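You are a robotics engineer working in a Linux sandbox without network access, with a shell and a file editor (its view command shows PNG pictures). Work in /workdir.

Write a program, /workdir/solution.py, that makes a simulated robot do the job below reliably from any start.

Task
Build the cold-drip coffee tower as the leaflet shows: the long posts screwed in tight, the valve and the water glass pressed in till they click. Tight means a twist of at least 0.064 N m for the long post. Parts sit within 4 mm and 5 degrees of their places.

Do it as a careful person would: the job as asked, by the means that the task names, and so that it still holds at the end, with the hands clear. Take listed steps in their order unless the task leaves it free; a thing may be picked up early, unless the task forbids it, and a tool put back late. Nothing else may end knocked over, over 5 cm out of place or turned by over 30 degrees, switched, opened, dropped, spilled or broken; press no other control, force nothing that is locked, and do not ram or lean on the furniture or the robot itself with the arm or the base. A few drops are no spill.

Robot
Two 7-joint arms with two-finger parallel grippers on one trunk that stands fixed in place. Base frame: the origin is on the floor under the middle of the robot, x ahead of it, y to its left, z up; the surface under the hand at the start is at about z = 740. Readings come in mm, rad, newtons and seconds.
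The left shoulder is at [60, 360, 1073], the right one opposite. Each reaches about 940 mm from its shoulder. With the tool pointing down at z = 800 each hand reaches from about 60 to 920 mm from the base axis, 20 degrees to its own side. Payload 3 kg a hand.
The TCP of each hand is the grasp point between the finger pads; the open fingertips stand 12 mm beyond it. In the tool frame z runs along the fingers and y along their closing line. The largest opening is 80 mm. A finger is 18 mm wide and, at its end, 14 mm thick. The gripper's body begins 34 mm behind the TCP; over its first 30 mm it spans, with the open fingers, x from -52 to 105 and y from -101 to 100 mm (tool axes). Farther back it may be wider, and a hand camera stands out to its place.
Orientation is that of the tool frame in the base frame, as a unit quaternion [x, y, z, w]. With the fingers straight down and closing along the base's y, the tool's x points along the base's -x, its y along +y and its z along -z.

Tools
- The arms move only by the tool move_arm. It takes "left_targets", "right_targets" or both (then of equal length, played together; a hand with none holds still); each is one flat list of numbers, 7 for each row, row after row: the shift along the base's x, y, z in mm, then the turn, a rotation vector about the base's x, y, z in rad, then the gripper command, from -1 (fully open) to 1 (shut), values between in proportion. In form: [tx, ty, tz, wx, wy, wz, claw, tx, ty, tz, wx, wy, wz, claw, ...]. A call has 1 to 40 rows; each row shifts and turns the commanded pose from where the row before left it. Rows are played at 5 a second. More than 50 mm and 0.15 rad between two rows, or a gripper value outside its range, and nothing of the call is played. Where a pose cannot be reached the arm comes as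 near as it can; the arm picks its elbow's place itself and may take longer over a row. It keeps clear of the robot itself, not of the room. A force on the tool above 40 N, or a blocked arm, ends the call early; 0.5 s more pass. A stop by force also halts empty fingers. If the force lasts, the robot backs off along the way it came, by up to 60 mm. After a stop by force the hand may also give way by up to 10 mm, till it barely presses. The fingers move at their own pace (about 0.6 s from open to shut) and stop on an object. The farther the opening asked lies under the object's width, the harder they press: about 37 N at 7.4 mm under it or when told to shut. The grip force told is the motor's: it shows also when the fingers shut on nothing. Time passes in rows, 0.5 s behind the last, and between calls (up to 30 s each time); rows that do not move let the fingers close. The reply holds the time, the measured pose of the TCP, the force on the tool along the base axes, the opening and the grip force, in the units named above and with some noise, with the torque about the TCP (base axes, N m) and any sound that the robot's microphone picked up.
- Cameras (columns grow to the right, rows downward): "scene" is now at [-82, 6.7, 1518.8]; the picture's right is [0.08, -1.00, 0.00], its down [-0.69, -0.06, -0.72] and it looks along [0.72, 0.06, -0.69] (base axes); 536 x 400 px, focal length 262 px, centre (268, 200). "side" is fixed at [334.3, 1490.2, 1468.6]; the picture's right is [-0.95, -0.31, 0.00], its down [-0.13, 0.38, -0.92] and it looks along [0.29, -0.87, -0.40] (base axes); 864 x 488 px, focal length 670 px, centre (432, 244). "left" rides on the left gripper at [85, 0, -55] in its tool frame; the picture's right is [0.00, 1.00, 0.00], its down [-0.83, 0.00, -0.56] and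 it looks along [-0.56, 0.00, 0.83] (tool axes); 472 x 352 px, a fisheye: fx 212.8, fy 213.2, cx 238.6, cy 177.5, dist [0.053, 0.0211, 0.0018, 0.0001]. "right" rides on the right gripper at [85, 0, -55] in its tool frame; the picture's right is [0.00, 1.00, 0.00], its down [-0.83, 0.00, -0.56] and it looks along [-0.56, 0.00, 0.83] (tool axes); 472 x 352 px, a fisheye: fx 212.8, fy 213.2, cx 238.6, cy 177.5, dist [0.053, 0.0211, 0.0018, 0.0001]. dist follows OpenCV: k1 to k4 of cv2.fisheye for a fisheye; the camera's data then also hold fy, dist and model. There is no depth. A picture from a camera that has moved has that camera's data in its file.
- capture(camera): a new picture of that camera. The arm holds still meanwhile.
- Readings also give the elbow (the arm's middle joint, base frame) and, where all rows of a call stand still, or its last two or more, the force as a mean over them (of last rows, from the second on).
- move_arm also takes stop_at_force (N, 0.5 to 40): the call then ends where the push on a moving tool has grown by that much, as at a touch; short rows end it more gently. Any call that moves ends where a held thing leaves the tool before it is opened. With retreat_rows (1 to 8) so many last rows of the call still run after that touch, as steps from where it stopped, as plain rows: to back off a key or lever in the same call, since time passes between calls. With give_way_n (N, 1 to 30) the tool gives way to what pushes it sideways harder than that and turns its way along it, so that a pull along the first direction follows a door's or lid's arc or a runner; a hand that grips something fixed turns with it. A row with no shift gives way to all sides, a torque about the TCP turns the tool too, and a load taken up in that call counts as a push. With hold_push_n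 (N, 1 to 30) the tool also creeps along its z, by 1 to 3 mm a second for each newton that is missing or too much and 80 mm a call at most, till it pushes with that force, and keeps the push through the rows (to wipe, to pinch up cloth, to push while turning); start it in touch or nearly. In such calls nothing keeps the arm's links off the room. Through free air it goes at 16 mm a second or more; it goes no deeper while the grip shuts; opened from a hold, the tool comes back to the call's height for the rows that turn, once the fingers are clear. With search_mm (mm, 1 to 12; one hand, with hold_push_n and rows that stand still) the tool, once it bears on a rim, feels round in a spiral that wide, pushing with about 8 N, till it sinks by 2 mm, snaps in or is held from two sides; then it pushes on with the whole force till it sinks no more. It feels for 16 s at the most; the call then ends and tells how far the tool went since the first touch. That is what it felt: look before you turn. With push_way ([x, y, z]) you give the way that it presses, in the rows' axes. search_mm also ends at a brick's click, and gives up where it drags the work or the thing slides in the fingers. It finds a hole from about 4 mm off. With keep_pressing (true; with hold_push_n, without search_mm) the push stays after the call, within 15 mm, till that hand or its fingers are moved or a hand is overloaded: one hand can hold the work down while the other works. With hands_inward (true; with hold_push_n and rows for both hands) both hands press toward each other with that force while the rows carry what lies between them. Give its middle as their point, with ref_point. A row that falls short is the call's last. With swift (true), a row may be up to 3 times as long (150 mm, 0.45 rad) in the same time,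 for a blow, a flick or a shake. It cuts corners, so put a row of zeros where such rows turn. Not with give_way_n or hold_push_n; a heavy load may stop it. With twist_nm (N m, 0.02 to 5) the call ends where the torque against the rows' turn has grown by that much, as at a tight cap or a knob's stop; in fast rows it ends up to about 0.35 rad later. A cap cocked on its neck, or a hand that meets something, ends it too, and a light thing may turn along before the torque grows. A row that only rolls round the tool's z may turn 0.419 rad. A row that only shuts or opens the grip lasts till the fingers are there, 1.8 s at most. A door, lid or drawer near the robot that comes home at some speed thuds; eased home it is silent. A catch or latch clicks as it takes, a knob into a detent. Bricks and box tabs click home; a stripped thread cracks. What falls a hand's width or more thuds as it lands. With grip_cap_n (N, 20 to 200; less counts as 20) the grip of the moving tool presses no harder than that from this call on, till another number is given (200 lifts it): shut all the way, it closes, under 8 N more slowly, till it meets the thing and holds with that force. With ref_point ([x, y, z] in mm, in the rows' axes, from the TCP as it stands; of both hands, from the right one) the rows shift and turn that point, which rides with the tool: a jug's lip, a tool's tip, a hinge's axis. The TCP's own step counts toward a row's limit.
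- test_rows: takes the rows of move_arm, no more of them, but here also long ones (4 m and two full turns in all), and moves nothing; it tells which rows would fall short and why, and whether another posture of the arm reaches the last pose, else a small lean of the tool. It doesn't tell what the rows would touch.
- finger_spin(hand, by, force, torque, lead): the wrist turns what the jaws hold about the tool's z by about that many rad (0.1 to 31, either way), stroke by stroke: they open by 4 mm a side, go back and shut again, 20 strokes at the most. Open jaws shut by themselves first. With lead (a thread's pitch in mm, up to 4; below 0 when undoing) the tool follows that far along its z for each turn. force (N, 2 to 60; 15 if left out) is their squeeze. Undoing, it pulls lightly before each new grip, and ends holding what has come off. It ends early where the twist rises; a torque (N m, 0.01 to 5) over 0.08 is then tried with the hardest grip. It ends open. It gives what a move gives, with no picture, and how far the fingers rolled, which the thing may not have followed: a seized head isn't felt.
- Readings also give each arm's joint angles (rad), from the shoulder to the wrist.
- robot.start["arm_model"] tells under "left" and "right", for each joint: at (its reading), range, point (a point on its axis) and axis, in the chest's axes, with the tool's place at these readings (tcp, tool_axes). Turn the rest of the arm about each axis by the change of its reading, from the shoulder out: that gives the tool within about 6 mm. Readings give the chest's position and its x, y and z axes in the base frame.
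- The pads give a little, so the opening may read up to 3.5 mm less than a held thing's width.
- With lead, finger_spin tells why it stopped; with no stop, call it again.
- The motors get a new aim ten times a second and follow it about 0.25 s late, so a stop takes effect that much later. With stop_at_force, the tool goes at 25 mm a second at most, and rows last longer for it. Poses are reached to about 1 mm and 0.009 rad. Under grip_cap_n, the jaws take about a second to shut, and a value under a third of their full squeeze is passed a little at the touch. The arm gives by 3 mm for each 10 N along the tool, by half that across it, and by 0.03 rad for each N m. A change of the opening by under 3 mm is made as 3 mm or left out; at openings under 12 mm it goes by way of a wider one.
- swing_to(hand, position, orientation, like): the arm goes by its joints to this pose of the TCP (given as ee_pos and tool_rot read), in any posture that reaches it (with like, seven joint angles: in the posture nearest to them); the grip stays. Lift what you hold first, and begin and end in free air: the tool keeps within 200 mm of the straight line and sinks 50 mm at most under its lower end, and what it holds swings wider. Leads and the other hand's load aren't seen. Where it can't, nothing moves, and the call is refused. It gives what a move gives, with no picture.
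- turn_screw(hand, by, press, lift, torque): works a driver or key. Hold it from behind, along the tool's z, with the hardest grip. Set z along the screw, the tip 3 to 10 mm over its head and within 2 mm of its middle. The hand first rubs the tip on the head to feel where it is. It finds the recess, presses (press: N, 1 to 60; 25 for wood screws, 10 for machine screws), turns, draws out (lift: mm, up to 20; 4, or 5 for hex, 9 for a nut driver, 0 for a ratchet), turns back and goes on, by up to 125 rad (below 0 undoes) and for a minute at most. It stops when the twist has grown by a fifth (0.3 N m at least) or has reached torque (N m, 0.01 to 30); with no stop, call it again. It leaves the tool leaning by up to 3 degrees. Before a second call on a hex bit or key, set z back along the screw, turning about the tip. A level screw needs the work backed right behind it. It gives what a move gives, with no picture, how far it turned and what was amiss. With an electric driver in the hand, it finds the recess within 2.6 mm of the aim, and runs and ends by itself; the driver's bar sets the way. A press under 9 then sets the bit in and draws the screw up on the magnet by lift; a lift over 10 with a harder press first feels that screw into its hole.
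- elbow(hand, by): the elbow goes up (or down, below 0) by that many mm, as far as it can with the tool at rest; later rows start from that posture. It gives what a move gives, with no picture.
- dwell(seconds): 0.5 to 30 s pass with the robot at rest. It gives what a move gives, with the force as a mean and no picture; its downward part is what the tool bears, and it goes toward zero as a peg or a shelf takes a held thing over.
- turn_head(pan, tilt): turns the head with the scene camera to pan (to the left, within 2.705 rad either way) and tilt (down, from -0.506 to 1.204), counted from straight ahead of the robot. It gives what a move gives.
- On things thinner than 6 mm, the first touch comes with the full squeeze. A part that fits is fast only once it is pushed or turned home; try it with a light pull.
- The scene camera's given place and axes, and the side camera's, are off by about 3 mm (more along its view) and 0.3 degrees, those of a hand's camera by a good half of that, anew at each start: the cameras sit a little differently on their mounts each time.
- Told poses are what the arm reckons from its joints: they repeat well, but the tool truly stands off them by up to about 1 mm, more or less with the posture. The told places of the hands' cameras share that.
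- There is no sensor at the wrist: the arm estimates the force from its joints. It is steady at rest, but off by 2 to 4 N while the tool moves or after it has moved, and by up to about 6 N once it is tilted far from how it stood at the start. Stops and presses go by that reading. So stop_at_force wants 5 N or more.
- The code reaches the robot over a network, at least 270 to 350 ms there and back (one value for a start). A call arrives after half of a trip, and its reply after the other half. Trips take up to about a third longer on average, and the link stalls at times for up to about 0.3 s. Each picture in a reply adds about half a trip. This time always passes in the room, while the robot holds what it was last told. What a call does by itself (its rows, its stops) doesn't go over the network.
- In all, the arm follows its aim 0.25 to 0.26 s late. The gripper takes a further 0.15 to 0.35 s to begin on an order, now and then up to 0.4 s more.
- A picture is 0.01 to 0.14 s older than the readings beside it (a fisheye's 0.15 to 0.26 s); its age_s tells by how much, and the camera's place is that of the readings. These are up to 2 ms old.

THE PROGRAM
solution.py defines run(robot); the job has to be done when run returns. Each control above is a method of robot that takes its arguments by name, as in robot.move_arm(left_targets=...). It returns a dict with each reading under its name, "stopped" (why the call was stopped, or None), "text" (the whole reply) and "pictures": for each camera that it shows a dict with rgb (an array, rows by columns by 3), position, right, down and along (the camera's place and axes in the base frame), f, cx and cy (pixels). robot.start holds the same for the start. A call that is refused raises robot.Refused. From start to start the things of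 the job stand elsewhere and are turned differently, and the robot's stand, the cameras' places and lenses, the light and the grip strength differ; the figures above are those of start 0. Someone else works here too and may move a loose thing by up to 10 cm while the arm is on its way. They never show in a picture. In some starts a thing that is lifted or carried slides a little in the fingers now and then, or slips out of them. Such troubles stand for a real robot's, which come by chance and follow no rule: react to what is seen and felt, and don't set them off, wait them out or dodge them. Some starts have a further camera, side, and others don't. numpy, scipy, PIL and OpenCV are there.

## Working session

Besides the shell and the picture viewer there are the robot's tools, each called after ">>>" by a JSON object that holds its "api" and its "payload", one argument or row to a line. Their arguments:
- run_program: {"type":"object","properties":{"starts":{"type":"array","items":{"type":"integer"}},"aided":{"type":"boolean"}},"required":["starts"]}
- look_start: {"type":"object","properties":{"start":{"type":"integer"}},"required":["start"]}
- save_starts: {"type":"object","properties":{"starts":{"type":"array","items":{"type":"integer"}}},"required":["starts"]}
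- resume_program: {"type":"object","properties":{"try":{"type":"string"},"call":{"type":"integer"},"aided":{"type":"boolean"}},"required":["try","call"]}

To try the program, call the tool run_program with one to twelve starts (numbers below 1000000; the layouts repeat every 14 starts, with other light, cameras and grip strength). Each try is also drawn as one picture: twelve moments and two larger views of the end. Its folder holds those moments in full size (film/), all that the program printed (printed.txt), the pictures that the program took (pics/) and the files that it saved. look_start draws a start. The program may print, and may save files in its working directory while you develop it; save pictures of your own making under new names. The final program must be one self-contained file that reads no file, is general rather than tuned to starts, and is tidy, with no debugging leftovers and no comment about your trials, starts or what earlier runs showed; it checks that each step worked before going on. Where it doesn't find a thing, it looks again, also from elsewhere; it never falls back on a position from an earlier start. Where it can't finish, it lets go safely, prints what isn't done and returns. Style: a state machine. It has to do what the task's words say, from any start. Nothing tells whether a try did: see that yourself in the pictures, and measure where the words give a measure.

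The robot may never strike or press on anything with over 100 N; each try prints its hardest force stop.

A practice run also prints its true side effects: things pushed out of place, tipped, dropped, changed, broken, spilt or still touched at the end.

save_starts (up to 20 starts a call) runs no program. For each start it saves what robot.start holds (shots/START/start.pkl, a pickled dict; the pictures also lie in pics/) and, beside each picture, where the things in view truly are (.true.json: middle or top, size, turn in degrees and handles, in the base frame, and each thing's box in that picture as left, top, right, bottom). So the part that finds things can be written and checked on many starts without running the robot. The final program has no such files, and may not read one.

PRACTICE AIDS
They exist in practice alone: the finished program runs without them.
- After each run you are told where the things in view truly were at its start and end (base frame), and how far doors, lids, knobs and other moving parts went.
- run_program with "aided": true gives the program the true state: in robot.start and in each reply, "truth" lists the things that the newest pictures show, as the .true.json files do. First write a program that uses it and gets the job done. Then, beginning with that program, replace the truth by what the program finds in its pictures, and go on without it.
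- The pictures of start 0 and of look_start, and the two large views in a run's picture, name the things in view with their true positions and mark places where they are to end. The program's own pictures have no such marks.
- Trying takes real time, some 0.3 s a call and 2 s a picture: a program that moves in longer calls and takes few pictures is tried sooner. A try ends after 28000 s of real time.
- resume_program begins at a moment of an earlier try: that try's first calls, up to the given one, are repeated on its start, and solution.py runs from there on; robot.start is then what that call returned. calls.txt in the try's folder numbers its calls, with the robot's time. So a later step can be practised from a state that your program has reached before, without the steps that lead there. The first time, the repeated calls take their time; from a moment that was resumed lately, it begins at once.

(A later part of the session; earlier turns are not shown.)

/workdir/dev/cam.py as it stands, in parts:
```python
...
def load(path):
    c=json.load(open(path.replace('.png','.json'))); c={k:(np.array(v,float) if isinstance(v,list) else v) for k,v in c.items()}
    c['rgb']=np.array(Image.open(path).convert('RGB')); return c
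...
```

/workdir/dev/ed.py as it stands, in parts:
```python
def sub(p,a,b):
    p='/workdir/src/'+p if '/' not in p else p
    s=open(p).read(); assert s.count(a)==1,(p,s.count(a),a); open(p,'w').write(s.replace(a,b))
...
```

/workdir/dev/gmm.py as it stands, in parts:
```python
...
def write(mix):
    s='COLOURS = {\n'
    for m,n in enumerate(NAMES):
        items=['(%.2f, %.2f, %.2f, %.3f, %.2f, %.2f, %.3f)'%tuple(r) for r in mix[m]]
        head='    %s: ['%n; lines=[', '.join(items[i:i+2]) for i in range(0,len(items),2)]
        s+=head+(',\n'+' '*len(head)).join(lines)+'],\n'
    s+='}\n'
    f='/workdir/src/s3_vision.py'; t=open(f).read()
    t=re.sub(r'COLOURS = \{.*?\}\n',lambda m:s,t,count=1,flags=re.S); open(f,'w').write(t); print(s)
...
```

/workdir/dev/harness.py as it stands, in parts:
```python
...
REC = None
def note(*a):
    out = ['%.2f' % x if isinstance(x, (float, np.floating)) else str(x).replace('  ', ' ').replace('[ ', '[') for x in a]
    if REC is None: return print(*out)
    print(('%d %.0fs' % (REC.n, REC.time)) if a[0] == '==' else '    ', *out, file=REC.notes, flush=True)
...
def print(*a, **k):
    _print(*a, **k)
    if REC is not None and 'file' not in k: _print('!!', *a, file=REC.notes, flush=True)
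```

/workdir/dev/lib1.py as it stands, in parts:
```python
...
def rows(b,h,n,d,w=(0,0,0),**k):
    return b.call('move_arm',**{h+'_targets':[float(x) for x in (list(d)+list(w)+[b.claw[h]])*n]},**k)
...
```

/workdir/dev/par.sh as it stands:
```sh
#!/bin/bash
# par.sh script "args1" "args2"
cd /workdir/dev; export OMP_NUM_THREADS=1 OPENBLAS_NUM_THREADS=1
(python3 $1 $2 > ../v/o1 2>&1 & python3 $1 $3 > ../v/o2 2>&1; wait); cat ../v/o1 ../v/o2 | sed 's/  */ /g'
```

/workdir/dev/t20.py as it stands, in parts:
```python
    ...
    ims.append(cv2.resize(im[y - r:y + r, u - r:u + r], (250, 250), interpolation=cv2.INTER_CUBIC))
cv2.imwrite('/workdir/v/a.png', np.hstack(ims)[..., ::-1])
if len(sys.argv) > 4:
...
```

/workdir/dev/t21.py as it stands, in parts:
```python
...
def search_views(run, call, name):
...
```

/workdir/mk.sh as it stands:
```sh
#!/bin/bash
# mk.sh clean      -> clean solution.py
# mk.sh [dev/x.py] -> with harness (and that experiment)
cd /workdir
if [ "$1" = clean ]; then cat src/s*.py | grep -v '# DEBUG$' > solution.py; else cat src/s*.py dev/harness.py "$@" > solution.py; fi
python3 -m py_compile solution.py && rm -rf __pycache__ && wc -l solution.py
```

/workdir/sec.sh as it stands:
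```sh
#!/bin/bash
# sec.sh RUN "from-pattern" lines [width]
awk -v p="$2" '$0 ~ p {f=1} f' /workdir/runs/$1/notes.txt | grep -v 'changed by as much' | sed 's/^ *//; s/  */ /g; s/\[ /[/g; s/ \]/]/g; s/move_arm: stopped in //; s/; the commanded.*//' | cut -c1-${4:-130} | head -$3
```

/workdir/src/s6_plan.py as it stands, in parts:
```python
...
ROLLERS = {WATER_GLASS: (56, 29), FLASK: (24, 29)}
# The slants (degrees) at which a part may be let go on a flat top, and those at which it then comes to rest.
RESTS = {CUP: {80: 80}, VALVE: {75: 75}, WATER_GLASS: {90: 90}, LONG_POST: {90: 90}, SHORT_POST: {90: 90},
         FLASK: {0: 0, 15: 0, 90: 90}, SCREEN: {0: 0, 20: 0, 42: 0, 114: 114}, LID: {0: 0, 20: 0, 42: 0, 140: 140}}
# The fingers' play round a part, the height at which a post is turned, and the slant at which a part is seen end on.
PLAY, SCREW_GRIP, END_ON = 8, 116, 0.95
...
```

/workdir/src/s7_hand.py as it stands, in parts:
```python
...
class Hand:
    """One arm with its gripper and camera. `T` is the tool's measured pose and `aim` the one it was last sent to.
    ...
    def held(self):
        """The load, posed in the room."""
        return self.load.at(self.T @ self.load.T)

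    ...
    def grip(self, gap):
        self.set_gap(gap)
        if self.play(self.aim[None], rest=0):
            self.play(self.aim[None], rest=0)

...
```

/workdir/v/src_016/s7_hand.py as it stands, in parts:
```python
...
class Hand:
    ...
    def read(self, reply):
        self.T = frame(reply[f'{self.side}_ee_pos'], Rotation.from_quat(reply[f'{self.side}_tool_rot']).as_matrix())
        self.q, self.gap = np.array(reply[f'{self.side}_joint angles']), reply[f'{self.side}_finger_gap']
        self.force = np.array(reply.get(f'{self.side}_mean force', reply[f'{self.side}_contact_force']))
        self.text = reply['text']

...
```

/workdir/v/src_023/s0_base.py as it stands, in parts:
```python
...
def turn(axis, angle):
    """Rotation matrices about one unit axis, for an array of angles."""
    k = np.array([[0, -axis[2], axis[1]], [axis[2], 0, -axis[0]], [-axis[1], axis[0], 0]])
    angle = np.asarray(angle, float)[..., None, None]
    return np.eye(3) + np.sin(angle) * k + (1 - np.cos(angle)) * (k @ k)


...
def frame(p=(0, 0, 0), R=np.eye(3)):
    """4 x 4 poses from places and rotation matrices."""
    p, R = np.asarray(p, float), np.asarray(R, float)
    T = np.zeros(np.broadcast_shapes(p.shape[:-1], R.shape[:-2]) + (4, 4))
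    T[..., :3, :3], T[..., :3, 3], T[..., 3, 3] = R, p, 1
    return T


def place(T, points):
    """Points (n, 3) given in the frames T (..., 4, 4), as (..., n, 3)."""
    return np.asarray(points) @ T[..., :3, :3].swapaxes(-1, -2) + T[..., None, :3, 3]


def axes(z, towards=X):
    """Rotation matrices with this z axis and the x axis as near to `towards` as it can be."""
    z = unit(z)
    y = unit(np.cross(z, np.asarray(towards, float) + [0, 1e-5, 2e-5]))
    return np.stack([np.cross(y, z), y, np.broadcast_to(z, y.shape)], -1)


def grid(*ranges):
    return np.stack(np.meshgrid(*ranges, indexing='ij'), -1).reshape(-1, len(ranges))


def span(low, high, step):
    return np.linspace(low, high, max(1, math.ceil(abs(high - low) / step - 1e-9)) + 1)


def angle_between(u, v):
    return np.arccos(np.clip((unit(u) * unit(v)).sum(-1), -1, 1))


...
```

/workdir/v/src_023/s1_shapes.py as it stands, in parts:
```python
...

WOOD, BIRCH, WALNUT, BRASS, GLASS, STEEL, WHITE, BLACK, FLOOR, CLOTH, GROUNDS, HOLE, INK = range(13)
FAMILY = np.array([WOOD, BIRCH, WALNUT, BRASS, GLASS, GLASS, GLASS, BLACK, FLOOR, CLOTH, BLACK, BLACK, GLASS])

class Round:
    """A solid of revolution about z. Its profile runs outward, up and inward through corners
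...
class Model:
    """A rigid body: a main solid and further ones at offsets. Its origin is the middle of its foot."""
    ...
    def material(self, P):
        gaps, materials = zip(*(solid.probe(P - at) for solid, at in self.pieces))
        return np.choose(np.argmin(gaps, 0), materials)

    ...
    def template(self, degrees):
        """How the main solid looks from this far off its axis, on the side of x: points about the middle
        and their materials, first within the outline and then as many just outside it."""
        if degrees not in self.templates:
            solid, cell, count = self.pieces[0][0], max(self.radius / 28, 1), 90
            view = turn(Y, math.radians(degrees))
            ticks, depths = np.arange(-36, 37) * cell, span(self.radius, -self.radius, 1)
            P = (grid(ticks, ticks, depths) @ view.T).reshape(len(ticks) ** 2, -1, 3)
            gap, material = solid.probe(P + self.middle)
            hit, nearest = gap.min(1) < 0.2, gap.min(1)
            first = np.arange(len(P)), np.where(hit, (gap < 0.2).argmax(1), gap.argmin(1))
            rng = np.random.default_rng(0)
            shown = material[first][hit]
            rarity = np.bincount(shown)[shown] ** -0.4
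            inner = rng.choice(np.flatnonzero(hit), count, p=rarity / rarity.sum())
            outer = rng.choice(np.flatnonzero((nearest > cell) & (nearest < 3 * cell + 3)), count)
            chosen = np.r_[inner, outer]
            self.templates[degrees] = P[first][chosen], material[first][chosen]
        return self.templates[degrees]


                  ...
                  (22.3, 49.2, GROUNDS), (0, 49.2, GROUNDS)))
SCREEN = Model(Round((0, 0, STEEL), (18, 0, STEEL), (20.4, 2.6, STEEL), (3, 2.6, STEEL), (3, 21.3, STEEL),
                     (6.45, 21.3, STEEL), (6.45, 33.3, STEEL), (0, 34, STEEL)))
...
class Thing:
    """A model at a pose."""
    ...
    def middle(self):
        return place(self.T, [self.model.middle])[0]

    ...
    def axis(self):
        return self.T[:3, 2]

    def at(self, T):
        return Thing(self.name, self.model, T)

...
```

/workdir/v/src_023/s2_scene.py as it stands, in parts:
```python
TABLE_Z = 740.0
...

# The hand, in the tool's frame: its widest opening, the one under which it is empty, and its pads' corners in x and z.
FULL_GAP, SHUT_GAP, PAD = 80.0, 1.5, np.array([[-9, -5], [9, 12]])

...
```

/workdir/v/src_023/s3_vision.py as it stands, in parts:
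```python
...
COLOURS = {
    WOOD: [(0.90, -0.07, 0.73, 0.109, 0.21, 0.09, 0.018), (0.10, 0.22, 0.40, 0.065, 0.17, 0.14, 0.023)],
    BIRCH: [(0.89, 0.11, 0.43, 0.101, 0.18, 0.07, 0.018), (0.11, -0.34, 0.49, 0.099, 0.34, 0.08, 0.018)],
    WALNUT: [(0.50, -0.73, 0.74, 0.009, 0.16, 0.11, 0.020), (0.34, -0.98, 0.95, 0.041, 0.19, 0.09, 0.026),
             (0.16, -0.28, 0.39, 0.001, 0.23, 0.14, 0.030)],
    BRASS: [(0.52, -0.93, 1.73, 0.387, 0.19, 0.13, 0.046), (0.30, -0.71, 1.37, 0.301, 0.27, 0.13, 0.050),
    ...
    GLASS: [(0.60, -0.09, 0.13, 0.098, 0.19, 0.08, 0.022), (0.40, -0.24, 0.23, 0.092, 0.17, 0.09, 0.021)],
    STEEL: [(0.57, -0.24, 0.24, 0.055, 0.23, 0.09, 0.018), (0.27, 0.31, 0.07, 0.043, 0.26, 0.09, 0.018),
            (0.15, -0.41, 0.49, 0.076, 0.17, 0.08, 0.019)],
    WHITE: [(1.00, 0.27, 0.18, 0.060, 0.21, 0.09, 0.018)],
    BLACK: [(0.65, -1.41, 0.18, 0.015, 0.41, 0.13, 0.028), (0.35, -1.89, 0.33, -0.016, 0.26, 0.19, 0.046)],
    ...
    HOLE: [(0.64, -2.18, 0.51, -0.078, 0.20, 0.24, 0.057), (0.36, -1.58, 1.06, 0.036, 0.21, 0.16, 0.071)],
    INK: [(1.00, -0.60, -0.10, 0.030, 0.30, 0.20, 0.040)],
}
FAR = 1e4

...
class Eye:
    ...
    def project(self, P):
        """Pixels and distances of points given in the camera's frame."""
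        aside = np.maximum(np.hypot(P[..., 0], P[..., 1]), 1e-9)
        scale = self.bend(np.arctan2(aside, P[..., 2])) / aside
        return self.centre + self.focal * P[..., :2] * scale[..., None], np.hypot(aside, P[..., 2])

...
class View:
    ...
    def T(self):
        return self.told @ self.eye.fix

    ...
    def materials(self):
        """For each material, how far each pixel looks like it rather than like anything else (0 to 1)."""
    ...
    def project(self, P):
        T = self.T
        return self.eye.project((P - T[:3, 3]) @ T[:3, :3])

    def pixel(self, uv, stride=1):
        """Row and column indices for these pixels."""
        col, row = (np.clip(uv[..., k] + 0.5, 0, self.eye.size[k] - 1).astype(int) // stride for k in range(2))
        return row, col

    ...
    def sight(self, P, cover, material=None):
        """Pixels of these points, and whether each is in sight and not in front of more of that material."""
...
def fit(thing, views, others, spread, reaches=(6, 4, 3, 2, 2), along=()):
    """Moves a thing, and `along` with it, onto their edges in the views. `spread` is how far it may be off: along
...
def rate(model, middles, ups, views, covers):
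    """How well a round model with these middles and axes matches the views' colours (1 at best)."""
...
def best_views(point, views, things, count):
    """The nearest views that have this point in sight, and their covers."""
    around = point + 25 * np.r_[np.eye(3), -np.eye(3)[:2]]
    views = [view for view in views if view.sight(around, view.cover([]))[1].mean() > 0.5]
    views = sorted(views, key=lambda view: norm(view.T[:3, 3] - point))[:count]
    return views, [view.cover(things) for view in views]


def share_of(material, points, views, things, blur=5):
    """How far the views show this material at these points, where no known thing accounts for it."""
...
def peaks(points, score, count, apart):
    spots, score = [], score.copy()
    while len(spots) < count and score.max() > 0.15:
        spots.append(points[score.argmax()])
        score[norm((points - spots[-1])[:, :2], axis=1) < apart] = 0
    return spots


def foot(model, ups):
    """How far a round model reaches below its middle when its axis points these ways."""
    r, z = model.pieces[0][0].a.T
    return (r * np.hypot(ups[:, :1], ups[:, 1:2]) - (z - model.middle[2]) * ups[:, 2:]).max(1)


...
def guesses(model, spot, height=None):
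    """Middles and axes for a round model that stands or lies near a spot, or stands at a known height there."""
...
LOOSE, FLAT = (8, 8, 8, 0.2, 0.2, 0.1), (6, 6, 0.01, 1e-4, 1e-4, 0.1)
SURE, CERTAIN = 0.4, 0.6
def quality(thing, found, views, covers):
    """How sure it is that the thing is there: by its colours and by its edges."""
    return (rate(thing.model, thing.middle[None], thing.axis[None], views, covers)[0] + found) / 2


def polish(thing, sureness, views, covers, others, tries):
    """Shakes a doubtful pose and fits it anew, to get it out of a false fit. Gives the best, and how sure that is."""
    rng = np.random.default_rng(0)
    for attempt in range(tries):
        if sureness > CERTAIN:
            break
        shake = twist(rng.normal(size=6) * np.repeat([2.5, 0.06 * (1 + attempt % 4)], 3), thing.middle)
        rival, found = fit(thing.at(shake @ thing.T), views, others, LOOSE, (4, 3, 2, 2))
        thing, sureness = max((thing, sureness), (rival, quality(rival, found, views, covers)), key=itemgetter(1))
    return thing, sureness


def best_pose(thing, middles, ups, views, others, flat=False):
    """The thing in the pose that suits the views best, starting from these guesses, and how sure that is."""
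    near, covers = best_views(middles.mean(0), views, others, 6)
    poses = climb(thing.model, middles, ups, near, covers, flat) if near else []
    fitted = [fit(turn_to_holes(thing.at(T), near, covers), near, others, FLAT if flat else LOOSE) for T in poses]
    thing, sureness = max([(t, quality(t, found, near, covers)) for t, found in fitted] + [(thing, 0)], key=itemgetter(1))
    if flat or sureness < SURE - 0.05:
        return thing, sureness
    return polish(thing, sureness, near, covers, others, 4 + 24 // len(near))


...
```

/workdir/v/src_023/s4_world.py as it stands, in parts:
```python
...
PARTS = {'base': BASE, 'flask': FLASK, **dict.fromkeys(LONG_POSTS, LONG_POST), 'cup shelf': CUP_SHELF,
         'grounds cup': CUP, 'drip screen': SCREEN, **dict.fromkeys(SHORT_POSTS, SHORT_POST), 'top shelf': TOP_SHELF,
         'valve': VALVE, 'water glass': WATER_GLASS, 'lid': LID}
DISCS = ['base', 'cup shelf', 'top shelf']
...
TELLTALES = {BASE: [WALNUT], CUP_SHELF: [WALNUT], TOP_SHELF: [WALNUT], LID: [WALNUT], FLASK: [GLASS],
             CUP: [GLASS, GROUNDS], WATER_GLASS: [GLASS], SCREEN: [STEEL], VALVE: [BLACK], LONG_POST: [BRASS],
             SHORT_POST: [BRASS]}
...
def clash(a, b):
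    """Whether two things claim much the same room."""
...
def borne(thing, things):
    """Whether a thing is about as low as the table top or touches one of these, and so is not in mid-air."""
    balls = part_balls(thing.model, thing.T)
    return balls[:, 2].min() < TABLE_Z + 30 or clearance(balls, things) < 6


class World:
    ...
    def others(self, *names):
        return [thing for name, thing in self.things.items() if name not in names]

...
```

```bash
cd /workdir; ./py - <<'EOF'
from ed import *
a = open('/workdir/src/s6_plan.py').read()
i, j = a.index('# The slants (degrees) at which'), a.index("# The fingers' play round")
rests = a[i:j]
open('/workdir/src/s6_plan.py', 'w').write(a[:i] + a[j:])
sub('s2_scene.py', "\n# The hand, in the tool's frame", rests + "\n# The hand, in the tool's frame")
sub('s3_vision.py', '''def polish(thing''', '''def topple(thing, views, covers, others):
    """Tries a thing in all the ways in which it can rest round its middle, since the colours of mirrors and glass
    may mislead. Gives the best, and how sure that is."""
    turns = [turn(Z, yaw) @ turn(Y, math.radians(slant)) for slant in set(RESTS.get(thing.model, {0: 0}).values())
             for yaw in np.arange(16 if slant else 1) * np.pi / 8]
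    fitted = [fit(thing.at(frame(thing.middle - R @ thing.model.middle, R)), views, others, LOOSE) for R in turns]
    return max([(t, quality(t, found, views, covers)) for t, found in fitted], key=itemgetter(1))


def polish(thing''')
sub('s3_vision.py', '''    if flat or sureness < SURE - 0.05:
''', '''    if not flat and SURE - 0.17 < sureness < SURE + 0.08:
        thing, sureness = max((thing, sureness), topple(thing, near, covers, others), key=itemgetter(1))
    if flat or sureness < SURE - 0.05:
''')
EOF
cat > dev/t22.py <<'EOF'
from t21 import *
run, call, name = sys.argv[1], int(sys.argv[2]), sys.argv[3]
job, V, tr = search_views(run, call, name); w = job.world; c = np.array(tr['centre'], float); known = w.others(name); model = PARTS[name]
points = grid(span(480, 1050, 8), span(-650, 750, 8), TABLE_Z + np.array([8, 20, 32, 46, 60]))
for VV in (V[:4], V):
  print(len(VV))
  for m in TELLTALES[model]:
    for spot in peaks(points, share_of(m, points, VV, known, 5), 10, 1.3 * model.radius):
        t0 = time.time(); t, q = best_pose(Thing(name, model), *guesses(model, spot), VV, known)
        if not q: continue
        near, covers = best_views(t.middle, VV, known, 6); r = rate(model, t.middle[None], t.axis[None], near, covers)[0]
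        print('%s q %.2f rate %.2f found %.2f views %d off %.0f tilt %.0f low %.0f %.1fs' % (spot.round(), q, r, 2 * q - r, len(near), norm(t.middle - c), np.degrees(angle_between(t.axis, Z)), t.middle[2] - foot(model, t.axis[None])[0], time.time() - t0), borne(t, known), any(clash(t, o) for o in known))
EOF
./py t22.py 023_start41 296 'drip screen'
```

```text
4
[ 725. -210.  748.] q 0.30 rate 0.26 found 0.35 views 4 off 10 tilt 15 low 751 1.7s True False
[ 741. -242.  772.] q 0.36 rate 0.35 found 0.37 views 4 off 59 tilt 123 low 743 1.7s True False
[ 733. -282.  760.] q 0.35 rate 0.30 found 0.40 views 4 off 69 tilt 126 low 742 1.3s True False
[ 733. -138.  772.] q 0.25 rate 0.23 found 0.26 views 4 off 76 tilt 93 low 743 1.3s True True
[694. -74. 760.] q 0.22 rate 0.07 found 0.36 views 3 off 136 tilt 43 low 733 0.3s True True
[ 710. -178.  748.] q 0.33 rate 0.15 found 0.51 views 4 off 1 tilt 113 low 749 1.3s True False
[ 987. -298.  786.] q 0.26 rate 0.13 found 0.40 views 3 off 277 tilt 55 low 749 1.0s True False
[ 805. -202.  748.] q 0.24 rate 0.19 found 0.30 views 4 off 93 tilt 83 low 739 1.3s True False
[ 836. -130.  748.] q 0.17 rate 0.07 found 0.27 views 4 off 138 tilt 23 low 737 0.4s True True
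[ 860. -210.  760.] q 0.33 rate 0.25 found 0.40 views 4 off 122 tilt 90 low 737 1.2s True False
20
[ 733. -210.  760.] q 0.33 rate 0.29 found 0.36 views 6 off 12 tilt 14 low 753 2.0s True False
[ 741. -242.  748.] q 0.36 rate 0.34 found 0.39 views 6 off 62 tilt 124 low 738 2.5s True True
[ 733. -274.  760.] q 0.34 rate 0.29 found 0.39 views 6 off 78 tilt 125 low 738 1.9s True True
[ 765. -338.  760.] q 0.33 rate 0.31 found 0.36 views 6 off 144 tilt 101 low 736 1.9s True True
[ 741. -306.  760.] q 0.31 rate 0.26 found 0.36 views 6 off 83 tilt 115 low 740 2.0s True True
[931. 470. 800.] q 0.23 rate 0.21 found 0.24 views 4 off 702 tilt 75 low 769 0.5s True False
[1026.  294.  748.] q 0.27 rate 0.24 found 0.29 views 6 off 565 tilt 120 low 744 1.9s True False
[1002.  342.  760.] q 0.22 rate 0.20 found 0.25 views 6 off 610 tilt 47 low 743 0.5s True False
[963. 478. 772.] q 0.29 rate 0.22 found 0.37 views 4 off 729 tilt 16 low 759 1.8s True False
[ 638. -202.  760.] q 0.25 rate 0.20 found 0.30 views 6 off 91 tilt 126 low 740 1.8s True True
```

```bash
cd /workdir; cat > dev/t23.py <<'EOF'
from t21 import *
run, call, name = sys.argv[1], int(sys.argv[2]), sys.argv[3]
job, V, tr = search_views(run, call, name); w = job.world; c = np.array(tr['centre'], float); known = w.others(name)
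near, covers = best_views(c, V, known, 6); rows = []
def cut(im, v, r=45, S=270):
    u, y = v.project(c)[0].astype(int) + 400; im = np.pad(im, ((400, 400), (400, 400), (0, 0)))
    return cv2.resize(im[y - r:y + r, u - r:u + r], (S, S), interpolation=cv2.INTER_CUBIC)
rows.append(np.hstack([cut(v.rgb, v) for v in near]))
rows.append(np.hstack([cut((v.materials[STEEL][..., None].repeat(3, 2) * 255).astype(np.uint8), v) for v in near]))
COLOURS[STEEL] = COLOURS[STEEL][:2]
for v in near: del v.materials
rows.append(np.hstack([cut((v.materials[STEEL][..., None].repeat(3, 2) * 255).astype(np.uint8), v) for v in near]))
cv2.imwrite('/workdir/v/a.png', np.vstack(rows)[..., ::-1])
EOF
./py t23.py 023_start41 296 'drip screen'
```

```text
(no output)
```

View /workdir/v/a.png

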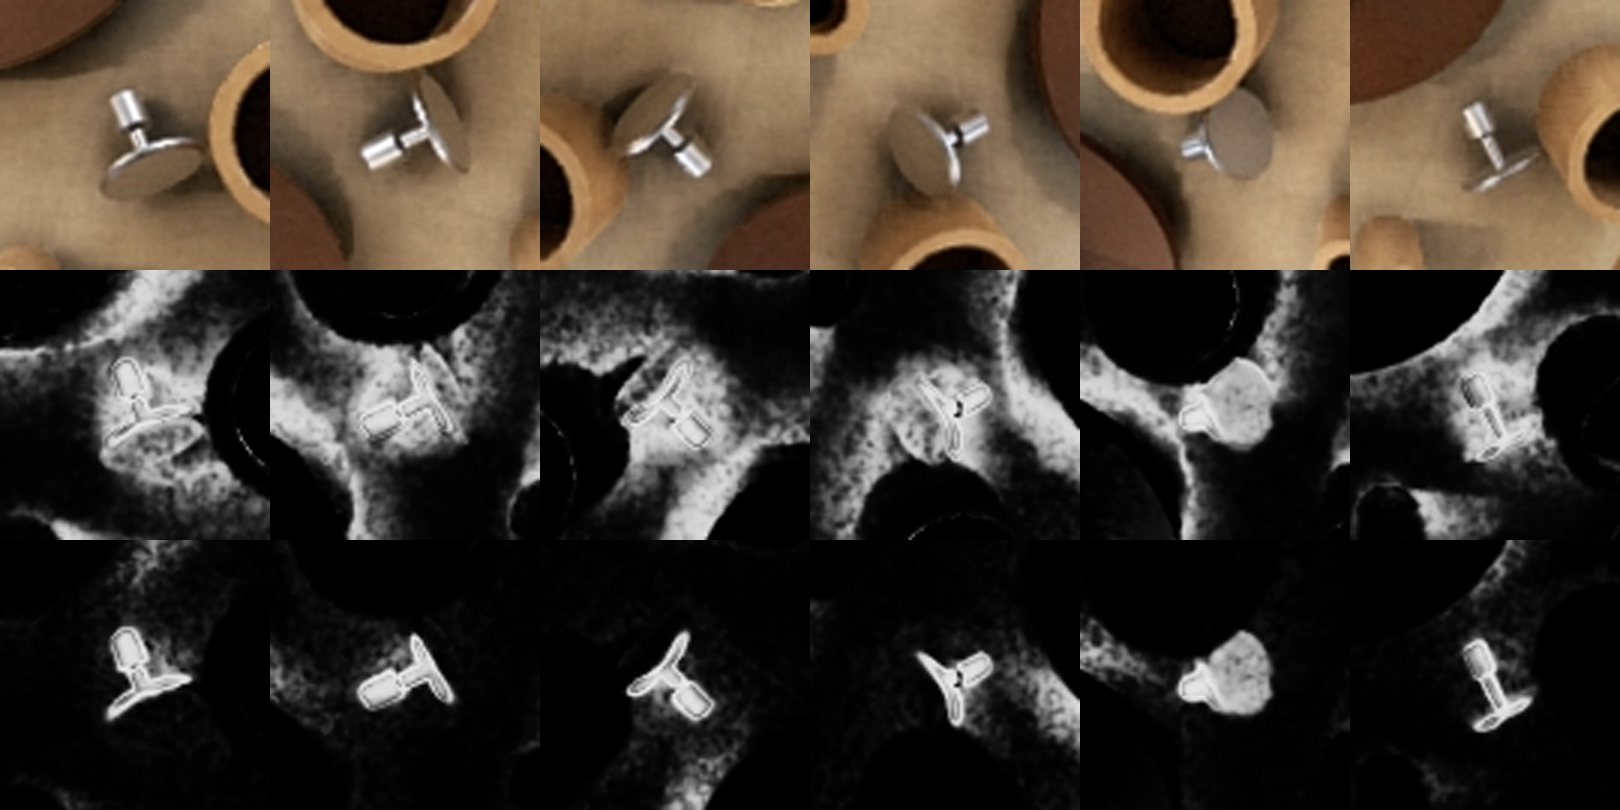

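```bash
cd /workdir; cp -r src v/src_024; ./py - <<'EOF'
from ed import *
sub('s0_base.py', "GROUNDS, HOLE, INK = range(13)", "GROUNDS, HOLE, INK, MIRROR = range(14)")
sub('s0_base.py', "BLACK, BLACK, GLASS])", "BLACK, BLACK, GLASS, GLASS])")
EOF
grep -n "range(13)\|FAMILY = " src/*.py
```

```text
src/s1_shapes.py:3:WOOD, BIRCH, WALNUT, BRASS, GLASS, STEEL, WHITE, BLACK, FLOOR, CLOTH, GROUNDS, HOLE, INK = range(13)
src/s1_shapes.py:4:FAMILY = np.array([WOOD, BIRCH, WALNUT, BRASS, GLASS, GLASS, GLASS, BLACK, FLOOR, CLOTH, BLACK, BLACK, GLASS])Traceback (most recent call last):
  File "<stdin>", line 2, in <module>
  File "/workdir/dev/ed.py", line 3, in sub
    s=open(p).read(); assert s.count(a)==1,(p,s.count(a),a); open(p,'w').write(s.replace(a,b))
                             ^^^^^^^^^^^^^
AssertionError: ('/workdir/src/s0_base.py', 0, 'GROUNDS, HOLE, INK = range(13)')
```

```bash
cd /workdir; ./py - <<'EOF'
from ed import *
sub('s1_shapes.py', "GROUNDS, HOLE, INK = range(13)", "GROUNDS, HOLE, INK, MIRROR = range(14)")
sub('s1_shapes.py', "BLACK, BLACK, GLASS])", "BLACK, BLACK, GLASS, GLASS])")
sub('s1_shapes.py', "SCREEN = Model(Round((0, 0, STEEL)", "SCREEN = Model(Round((0, 0, MIRROR)")
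sub('s3_vision.py', """    STEEL: [(0.57, -0.24, 0.24, 0.055, 0.23, 0.09, 0.018), (0.27, 0.31, 0.07, 0.043, 0.26, 0.09, 0.018),
            (0.15, -0.41, 0.49, 0.076, 0.17, 0.08, 0.019)],
""", """    STEEL: [(0.62, -0.24, 0.24, 0.055, 0.23, 0.09, 0.018), (0.38, 0.31, 0.07, 0.043, 0.26, 0.09, 0.018)],
""")
sub('s3_vision.py', """0.040)],
}""", """0.040)],
    MIRROR: [(0.50, -0.24, 0.24, 0.055, 0.23, 0.09, 0.018), (0.50, -0.30, 0.50, 0.080, 0.25, 0.10, 0.020)],
}""")
EOF
./py t22.py 023_start41 296 'drip screen'
```

```text
4
[ 733. -202.  772.] q 0.44 rate 0.31 found 0.57 views 4 off 2 tilt 117 low 752 2.2s True False
[694. -74. 760.] q 0.18 rate 0.07 found 0.29 views 3 off 127 tilt 93 low 739 0.3s True True
[ 971. -402.  786.] q 0.27 rate 0.10 found 0.45 views 3 off 313 tilt 117 low 766 1.0s True False
[ 987. -298.  786.] q 0.29 rate 0.14 found 0.43 views 3 off 279 tilt 55 low 748 1.0s True False
[1010.  110.  800.] q 0.25 rate 0.22 found 0.27 views 2 off 416 tilt 84 low 779 0.7s False False
[ 971. -330.  786.] q 0.24 rate 0.07 found 0.41 views 3 off 272 tilt 112 low 765 1.0s True False
[ 733. -290.  760.] q 0.33 rate 0.33 found 0.34 views 4 off 78 tilt 135 low 740 1.2s True False
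[1050. -330.  786.] q 0.30 rate 0.14 found 0.47 views 2 off 363 tilt 121 low 776 0.7s False False
[1042.  134.  772.] q 0.25 rate 0.21 found 0.29 views 2 off 475 tilt 77 low 744 0.6s True False
[1002.  142.  800.] q 0.25 rate 0.22 found 0.29 views 2 off 436 tilt 71 low 774 0.6s False False
20
[ 733. -202.  760.] q 0.47 rate 0.36 found 0.58 views 6 off 1 tilt 116 low 751 2.7s True False
[931. 470. 800.] q 0.28 rate 0.27 found 0.28 views 5 off 708 tilt 105 low 768 1.8s True False
[939. 430. 800.] q 0.26 rate 0.31 found 0.21 views 6 off 668 tilt 103 low 772 1.8s False False
[963. 478. 772.] q 0.33 rate 0.30 found 0.36 views 5 off 731 tilt 97 low 748 1.9s True False
[971. 446. 786.] q 0.27 rate 0.33 found 0.22 views 6 off 690 tilt 96 low 754 1.8s True False
[995. 334. 772.] q 0.27 rate 0.29 found 0.25 views 6 off 611 tilt 96 low 736 1.8s True False
[995. 398. 760.] q 0.35 rate 0.37 found 0.33 views 6 off 658 tilt 102 low 749 1.9s True False
[1034.  326.  748.] q 0.27 rate 0.27 found 0.26 views 6 off 580 tilt 105 low 747 1.8s True False
[987. 302. 786.] q 0.28 rate 0.27 found 0.28 views 6 off 564 tilt 92 low 752 1.8s True False
[1026.  374.  748.] q 0.32 rate 0.35 found 0.29 views 6 off 645 tilt 110 low 744 1.9s True False
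```

```bash
cd /workdir; ./py - <<'EOF'
from t21 import *
name = 'drip screen'
job, V, tr = search_views('023_start41', 296, name); w = job.world; c = np.array(tr['centre'], float); known = w.others(name); model = PARTS[name]
t, q = best_pose(Thing(name, model), *guesses(model, c), V, known); near, covers = best_views(t.middle, V, known, 6); print(q)
ims = []
for v, cv in zip(near, covers):
    back = v.T[:3, 3] - t.middle; sl = int(round(np.degrees(angle_between(back, t.axis)) / 10) * 10); P, m = model.template(sl)
    P = place(frame(t.middle, axes(t.axis, back)), P); uv, seen = v.sight(P, cv, m); a = 2 * v.materials[(m,) + v.pixel(uv)] - 1
    print(sl, [('%s %d %.2f' % (k, (sel := seen[h] & (m[h] == mm)).sum(), a[h][sel].mean() if sel.any() else 0)) for h, k in ((slice(90), 'in'), (slice(90, None), 'out')) for mm in (STEEL, MIRROR)])
EOF
```

```text
0.46953106039164483
120 ['in 39 0.10', 'in 48 0.57', 'out 58 -0.73', 'out 26 0.42']
110 ['in 44 0.11', 'in 46 0.58', 'out 56 -0.72', 'out 28 0.47']
110 ['in 44 0.03', 'in 46 0.40', 'out 60 -0.65', 'out 27 -0.21']
120 ['in 42 -0.03', 'in 48 0.57', 'out 61 -0.68', 'out 24 0.43']
140 ['in 27 0.08', 'in 51 0.47', 'out 73 -0.83', 'out 0 0.00']
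90 ['in 90 0.29', 'in 0 0.00', 'out 60 -0.82', 'out 29 0.45']
```

```bash
cd /workdir; ./py - <<'EOF'
from ed import *
sub('s1_shapes.py', """            chosen = np.r_[inner, outer]
            self.templates[degrees] = P[first][chosen], material[first][chosen]
""", """            chosen, material = np.r_[inner, outer], material[first]
            material[(material == MIRROR) & ~hit] = STEEL
            self.templates[degrees] = P[first][chosen], material[chosen]
""")
EOF
./py t22.py 023_start41 296 'drip screen' | sort -k5 -r | head -5; cd dev; ./par.sh t3.py "0 1 2 3 4 5 6" "7 8 9 10 11 12 13"
```

```text
[ 733. -202.  760.] q 0.53 rate 0.48 found 0.58 views 6 off 1 tilt 116 low 751 1.1s True False
[ 733. -202.  772.] q 0.52 rate 0.46 found 0.57 views 4 off 2 tilt 117 low 752 2.2s True False
[ 733. -290.  760.] q 0.37 rate 0.48 found 0.26 views 4 off 63 tilt 119 low 738 1.7s True True
[ 971. -330.  786.] q 0.30 rate 0.12 found 0.47 views 3 off 288 tilt 107 low 771 0.9s False False
[ 987. -298.  786.] q 0.29 rate 0.14 found 0.43 views 3 off 279 tilt 55 low 748 1.1s True False
0 52s [] 0.56/0.00 0.55/0.50 0.64/0.44 0.68/0.60 0.71/0.56 0.68/0.48 0.61/0.00 0.72/0.00 0.68/0.00
 
1 54s [] 0.62/0.00 0.60/0.49 0.58/0.48 0.66/0.54 0.71/0.54 0.65/0.51 0.63/0.00 0.68/0.00 0.74/0.00
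 
2 59s [] 0.54/0.00 0.54/0.45 0.55/0.42 0.67/0.51 0.62/0.49 0.64/0.40 0.58/0.00 0.67/0.00 0.73/0.00
 short post 3 [ 3.2 -2.8 0.6] +1
3 57s [] 0.69/0.00 0.62/0.53 0.68/0.52 0.70/0.54 0.70/0.46 0.68/0.46 0.63/0.00 0.68/0.00 0.59/0.00
 
4 59s [] 0.59/0.00 0.58/0.47 0.56/0.48 0.69/0.51 0.72/0.51 0.68/0.51 0.59/0.00 0.65/0.00 0.66/0.00
 
5 63s [] 0.60/0.00 0.62/0.43 0.54/0.49 0.58/0.45 0.59/0.48 0.54/0.43 0.54/0.00 0.61/0.00 0.71/0.00
 
6 55s [] 0.66/0.00 0.63/0.51 0.68/0.49 0.69/0.47 0.67/0.48 0.75/0.48 0.63/0.00 0.62/0.00 0.68/0.00
 
7 85s [] 0.59/0.00 0.57/0.50 0.64/0.46 0.71/0.46 0.71/0.50 0.71/0.46 0.62/0.00 0.66/0.00 0.55/0.00
 
8 47s [] 0.61/0.00 0.61/0.45 0.52/0.50 0.66/0.50 0.64/0.54 0.70/0.48 0.66/0.00 0.66/0.00 0.71/0.00
 
9 61s [] 0.54/0.00 0.53/0.44 0.55/0.41 0.65/0.48 0.60/0.51 0.66/0.47 0.62/0.00 0.63/0.00 0.71/0.00
 
10 66s [] 0.50/0.00 0.51/0.46 0.56/0.42 0.63/0.51 0.63/0.48 0.74/0.40 0.62/0.00 0.63/0.00 0.75/0.00
 
11 67s [] 0.61/0.00 0.51/0.44 0.56/0.41 0.65/0.45 0.65/0.50 0.77/0.48 0.63/0.00 0.66/0.00 0.66/0.00
 
12 46s [] 0.61/0.00 0.56/0.54 0.71/0.40 0.64/0.53 0.65/0.51 0.70/0.46 0.62/0.00 0.69/0.00 0.74/0.00
 
13 54s [] 0.57/0.00 0.56/0.44 0.56/0.48 0.68/0.55 0.71/0.49 0.68/0.50 0.59/0.00 0.67/0.00 0.74/0.00
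 
```

```bash
cd /workdir; cat dev/held.py | head -40; cat dev/slid.sh; cat dev/x1.py | head -30
```

```text
"""held.py PATTERN half: replays fit_held along the recorded carries"""
from render import *
import re, types, lab
lab.note = lambda *a: None
def carries(pattern, half=None):
    out = [c for f in sorted(glob.glob('/workdir/v/held_*.pkl')) for c in pickle.load(open(f, 'rb')) if re.search(pattern, c['run'] + ' ' + c['name'])]
    for c in out if half is None else out[half::2]:
        e = Eye.__new__(Eye); e.__dict__.update(c['eye']); revive(types.SimpleNamespace(hands=[types.SimpleNamespace(eye=e)])); c['e'] = e
        yield c
def things(others): return [Thing(n, {**PARTS, 'post board': POST_BOARD, 'glass board': GLASS_BOARD, 'leaflet': LEAFLET}[n], T) for n, T in others]
def replay(c, most=7):
    load, down = Thing(c['name'], PARTS[c['name']], c['T']), c['down']
    for i, pic, gap, truth, state, others in c['looks'][:most]:
        v = View(pic, c['e'], gap); downs, down = np.array([down, -v.tool[2, :3]]), -v.tool[2, :3]
        t, q = fit_held(load.at(v.tool @ load.T), v, things(others), downs), 0; load = t.at(inv(v.tool) @ t.T)
        if truth: yield i, state, v, t, q, (truth['centre'] - t.middle) @ v.tool[:3, :3], truth['tilt'] - np.degrees(angle_between(t.axis, Z)), truth
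if __name__ == '__main__':
    stats = {}; t0 = time.time(); n = 0
    for c in carries(sys.argv[1], int(sys.argv[2]) if len(sys.argv) > 2 else None):
        bad = []
        for i, state, v, t, q, e, dt, _ in replay(c):
            n += 1; stats.setdefault(c['name'].rstrip(' 123'), []).append(np.r_[e, dt, q])
            if norm(e) > 2.6 or abs(dt) > 3.5: bad.append('%d%s %.2f %s %+.0f' % (i, state[0], q, e.round().astype(int), dt))
        if bad: print(c['run'], c['name'], len(bad), '/', min(7, len(c['looks'])), '|', ' | '.join(bad[:1] + bad[1:][-1:]))
    for k, s in stats.items(): s = np.array(s); print(k, len(s), 'bad', ((norm(s[:, :3], axis=1) > 2.6) | (abs(s[:, 3]) > 3.5)).sum(), 'median', np.median(s, 0), 'abs', np.median(abs(s[:, :4]), 0))
    print('%.2f s a look' % ((time.time() - t0) / n))
#!/bin/bash
cd /workdir/dev; ./par.sh slid.py "${1:-.} 0" "${1:-.} 1" | head -${3:-1}
python3 - <<PY
import pickle
R=[pickle.load(open('/workdir/v/slid_%d.pkl'%k,'rb')) for k in (0,1)]
tot={}
for kind in sorted({k for r in R for k in r[0]}):
    row=[]
    for w in ('none','slide','swing'):
        a=sum((r[0].get(kind,{}).get(w,[]) for r in R),[]); row.append('%s %d/%d'%(w,len(a)-sum(a),len(a))); tot.setdefault(w,[]).extend(a)
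    print('%-12s'%kind,*row)
print('BAD',{w:'%d/%d'%(len(a)-sum(a),len(a)) for w,a in tot.items()})
if '$2': print(*[l for r in R for l in r[1] if '$2' in l][:24],sep='\n')
PY
DOWN = np.diag([-1.0, 1, -1])
def run(robot):
    robot = Recorder(robot)
    hands = [Hand(robot, s) for s in ('right', 'left')]
    unknown = [Thing('unknown', Model(Block((0, -800, 0), (800, 800, 160))), frame((480, 0, TABLE_Z)))]
    for hand in hands:
        for y in (120, 380):
            V = hand.scan(np.array([700., y * hand.outward, 0]), unknown)
        hand.park(unknown)
```

```bash
cd /workdir; ./sec.sh 023_start33 "insert drip screen" 40 200; echo ------; ./sec.sh 023_start38 "insert top shelf" 40 200
```

```text
293 694s == insert drip screen
load [0.16 0.06 0.15] 0.06 gap 11.40 WRONG [-0. 2. -2.3] tilt -0 yaw 0.0
tower 0.66 0 [-0.09 0.3 0.26] [0.08 -0.14 0.57] WRONG [0.6 0. -0.3] tilt -0 yaw -1.5
load [0.06 0.02 -0.02] 0.01 gap 11.40 WRONG [0.4 1.7 -2.8] tilt -0 yaw 0.0
tower 0.68 0 [0.04 0.12 0.3] [0.11 -0.17 -0.14] WRONG [0.6 -0.1 -0.4] tilt -0 yaw -1.4
peck [0. 0.] 0.00 -> [0.4 -0.47 3.34] True
299 706s == press drip screen
press 3.34
press 3.04
305 717s == check drip screen
tower 0.63 0 [-0.08 -0.33 0.13] [-0.03 -0.04 -0.11] 
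supports [-0.06 0.68 -0.] 0.00
sits [0.38 0.41 0.48 0.48 0.33] [-0.13 -0.13 7.89] 0.12
tower 0.64 0 [0.25 0.08 -0.08] [-0.08 -0.22 -0.45] 
supports [-0.15 0.4 0.] 0.00
sits [0.47 0.47 0.47 0.45 0.31] [0.1 0.65 7.58] 0.32
!! drip screen: it is not in its seat
314 730s == recover drip screen
314 730s == choose drip screen
314 730s == search drip screen
found [[(0.51, 'drip screen', [705, 7, 902]), (0.5, 'drip screen', [705, 5, 905])]]
TRUTH drip screen [0.4 0.1 -1.] 0 base [0.4 0.2 -0.] 0
322 742s == found drip screen
322 742s == accept drip screen
TRUTH drip screen [-0.6 2.2 0.6] 0 base [0.4 0.2 -0.] 0
322 742s == choose drip screen
plan short post 1 l c0.0 tilt0 phi0 h65 seat
322 742s == grasp short post 1
follow 0.72 [-0.37 0.07 -0.08] 0.51
follow 0.77 [0.12 -0.06 0.42] 0.15
gap -0.30 [-0.17 0.13 -0.56]
332 775s == lift short post 1
334 777s == carry short post 1
setting l c0.1 tilt0 phi0 h65
335 780s == insert short post 1
tower 0.68 0 [0.31 0.3 0.73] [-0.04 -0.21 0.1] 
tower 0.67 0 [0.1 -0.01 0.55] [-0.03 -0.28 -0.14] 
peck [0. 0.] 0.00 -> [-0.44 0.04 0.44] True
341 793s == press short post 1
343 796s == check short post 1
------
385 899s == insert top shelf
load [-0.08 0.07 -0.06] 0.18 gap 34.80 WRONG [0.3 -1.6 -0.4] tilt -0 yaw -1.8
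tower 0.60 0 [-0.17 -0.06 0.1] [0.04 0. 0.] 
load [-0.03 -0.01 -0.] 0.03 gap 34.80 WRONG [0.3 -1.2 0.5] tilt -0 yaw -2.5
tower 0.63 0 [-0.12 -0.05 0.11] [0.07 -0.02 0.] 
peck [0. 0.] 0.00 -> [0.44 0.59 9.25] True
391 911s == press top shelf
press 9.45
press 9.05
!! top shelf: it does not go home
395 919s == recover top shelf
held 0.44 [(0.53, 1), (0.55, 1)]
397 920s == carry top shelf
setting r c0.4 tilt8 phi8 h20
398 924s == insert top shelf
tower 0.00 2 [0. 0. 0.] [0. 0. 0.] 
tower 0.59 0 [-0.22 0.26 0.] [-0. -0. -0.] 
peck [0. 0.] 0.00 -> [0.44 -0.55 -0.19] True
404 940s == press top shelf
406 943s == check top shelf
tower 0.51 0 [0.05 -0.43 0.06] [0.01 0.01 -0.72] 
sits [0.82 0.71 0.42 0.36 0.29] [0.06 0.5 -0.37] 0.24
407 943s == accept top shelf
TRUTH top shelf [1. -0.7 -0.2] 0 base [1. -1.7 -0.] 0
407 943s == choose top shelf
plan valve r c3.9 tilt18 phi-60 h56 seat
407 943s == grasp valve
follow 0.59 [-0.6 0.55 -0.28] 0.51
follow 0.58 [-0.09 0.02 -0.] 0.43
gap -1.80 [-0.32 -0.75 0.74]
416 963s == lift valve
load [0.01 0.7 0.34] 0.08 gap 27.80 WRONG [1.5 -2.5 -1.7] tilt -1 yaw 0.0
418 965s == carry valve
setting r c2.8 tilt60 phi-60 h56
419 971s == insert valve
tower 0.62 0 [0.86 -1.24 0.28] [-0.24 -0.17 0.34] 
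tower 0.59 0 [0.06 -0.14 0.2] [-0.32 -0.24 0.14] 
peck [0. 0.] 0.00 -> [-0.62 0.44 17.98] True
425 984s == press valve
[426] heard: snap
```

```bash
cd /workdir/dev; ./par.sh held.py ". 0" ". 1" | cut -c1-190
```

```text
017_start2 long post 1 1 / 3 | 78l 0.00 [-4 0 0] -8
017_start3 short post 1 2 / 3 | 335i 0.00 [ 3 -1 3] -8 | 337i 0.00 [ 2 -1 3] -8
021_start0 short post 1 1 / 3 | 311i 0.00 [3 0 1] -0
021_start0 valve 1 / 2 | 396l 0.00 [-4 0 -4] +18
021_start12 short post 1 2 / 3 | 346i 0.00 [ 3 -1 1] -0 | 348i 0.00 [ 2 -1 1] -1
021_start12 short post 3 3 / 5 | 386l 0.00 [ 2 -2 0] -0 | 399p 0.00 [ 3 -1 0] -2
021_start4 long post 2 1 / 3 | 132i 0.00 [3 0 0] -1
022_start29 long post 1 2 / 3 | 80l 0.00 [1 0 3] -0 | 82i 0.00 [1 0 3] +1
022_start29 grounds cup 1 / 3 | 280i 0.00 [0 0 3] -0
022_start29 drip screen 1 / 7 | 354l 0.00 [-1 0 4] +1
022_start29 short post 2 3 / 3 | 449l 0.00 [ 3 -1 1] +1 | 453i 0.00 [ 3 -1 1] -0
022_start32 short post 2 2 / 3 | 504i 0.00 [0 0 4] -0 | 506i 0.00 [-1 0 2] -0
022_start32 valve 1 / 4 | 602p 0.00 [-4 0 4] -9
022_start32 lid 6 / 7 | 688i 0.00 [ 7 0 -4] -3 | 707i 0.00 [ 7 -1 -4] -3
022_start40 drip screen 2 / 7 | 333p 0.00 [-2 -1 2] -0 | 338r 0.00 [-1 -1 3] -0
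flask 12 bad 0 median [ 0.05 -0.04 1.52 -0.27 0. ] abs [0.26 0.26 1.52 0.33]
long post 71 bad 4 median [ 1.05 -0.25 1.08 -0.25 0. ] abs [1.07 0.35 1.08 0.38]
cup shelf 12 bad 0 median [ 0.32 -0.33 0.24 -0.26 0. ] abs [0.32 0.36 0.24 0.36]
drip screen 26 bad 3 median [-0.16 -0.12 1.72 0.47 0. ] abs [0.5 0.42 1.72 0.48]
short post 57 bad 13 median [ 1.24 -0.33 0.77 -0.24 0. ] abs [1.24 0.44 0.77 0.3 ]
top shelf 15 bad 0 median [ 0.11 -0.42 0.2 -0.15 0. ] abs [0.12 0.43 0.28 0.29]
water glass 28 bad 0 median [-0.37 -0.47 1.74 0.04 0. ] abs [0.55 0.47 1.74 0.24]
lid 23 bad 6 median [ 1.07 -0.24 0.57 -0.23 0. ] abs [1.29 0.38 1.23 0.48]
grounds cup 24 bad 1 median [-0.27 -0.03 1.89 -0.16 0. ] abs [0.41 0.36 1.89 0.29]
valve 31 bad 2 median [ 0.62 -0.09 0.97 -0.1 0. ] abs [0.98 0.28 1.01 0.45]
0.47 s a look
017_start2 drip screen 1 / 1 | 295l 0.00 [ 7 -2 -7] +18
017_start2 valve 1 / 3 | 426l 0.00 [-1 -2 2] +0
017_start2 valve 1 / 4 | 475p 0.00 [-7 -1 3] -10
021_start0 drip screen 2 / 3 | 287l 0.00 [1 0 3] -2 | 291i 0.00 [-1 -1 3] +0
021_start0 valve 4 / 4 | 414l 0.00 [ 2 4 -2] +4 | 424p 0.00 [2 0 2] -7
021_start12 short post 2 1 / 3 | 367i 0.00 [ 2 -1 0] +1
021_start4 long post 1 3 / 3 | 70l 0.00 [ 3 -1 1] -0 | 74i 0.00 [3 0 1] -0
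021_start4 long post 3 1 / 3 | 188i 0.00 [3 0 1] +1
022_start29 drip screen 1 / 4 | 387p 0.00 [1 0 1] -5
022_start29 short post 1 1 / 5 | 435p 0.00 [-3 -1 -1] -3
022_start32 grounds cup 1 / 3 | 440i 0.00 [-1 -1 3] -0
022_start32 water glass 2 / 2 | 616l 0.00 [-1 0 4] -1 | 618l 0.00 [-2 0 5] +3
022_start40 grounds cup 1 / 3 | 301l 0.00 [ 0 -1 3] -0
long post 52 bad 4 median [ 0.73 -0.39 1.08 -0.2 0. ] abs [0.74 0.4 1.08 0.43]
grounds cup 12 bad 2 median [-0.47 -0.48 2.1 -0.22 0. ] abs [0.47 0.48 2.1 0.24]
short post 47 bad 2 median [ 0.66 -0.24 1.14 -0.15 0. ] abs [1.13 0.38 1.14 0.32]
valve 29 bad 6 median [-0.17 -0.32 1. -0.13 0. ] abs [0.71 0.48 1.19 0.71]
water glass 37 bad 2 median [-0.43 0.03 1.72 0.2 0. ] abs [0.64 0.31 1.72 0.45]
flask 24 bad 0 median [ 0.23 -0.52 1.38 0.03 0. ] abs [0.38 0.52 1.38 0.29]
cup shelf 28 bad 0 median [-0.02 -0.37 0.08 -0.25 0. ] abs [0.43 0.51 0.34 0.34]
drip screen 35 bad 4 median [ 0.33 -0.27 0.98 -0.21 0. ] abs [0.55 0.39 1.04 0.49]
top shelf 27 bad 0 median [-0.15 0.11 0.25 -0.2 0. ] abs [0.34 0.39 0.33 0.23]
lid 10 bad 0 median [ 0.66 0.14 1.06 -0.15 0. ] abs [0.66 0.26 1.06 0.22]
0.52 s a look
```

```bash
cd /workdir; cat > dev/x_drop.py <<'EOF'


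# ---- stress test: opens the fingers on the way now and then
_travel, _play, _drop = Hand.travel, Hand.play, {'done': Counter(), 'armed': False, 'rng': None}
def _travel2(self, T, things, toll=lambda places: 0, like=None):
    if _drop['rng'] is None: _drop['rng'] = np.random.default_rng(int(REC.start['pictures']['left']['rgb'].sum()) % 100000)
    name = self.load.name if self.load else None
    if name and not _drop['done'][name]:
        _drop['done'][name] += 1
        _drop['armed'] = _drop['rng'].random() < (0.08 if name in DISCS else 0.15 if 'post' in name else 0.6)
    try: return _travel(self, T, things, toll, like)
    finally: _drop['armed'] = False
def _play2(self, poses, rest=1, **options):
    if _drop['armed']:
        _drop['armed'] = False
        k = max(1, int(_drop['rng'].uniform(0, 0.75) * len(poses)))
        _play(self, poses[:k], rest=0); note('DROP', self.load.name, self.held.middle, np.degrees(angle_between(self.held.axis, Z)))
        self.grip(min(self.gap + 14, 80)); _play(self, self.aim[None], rest=2); self.grip(0)
        return 'dropped'
    return _play(self, poses, rest, **options)
Hand.travel, Hand.play = _travel2, _play2
EOF
./mk.sh dev/x_drop.py
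```

```text
2263 solution.py
```

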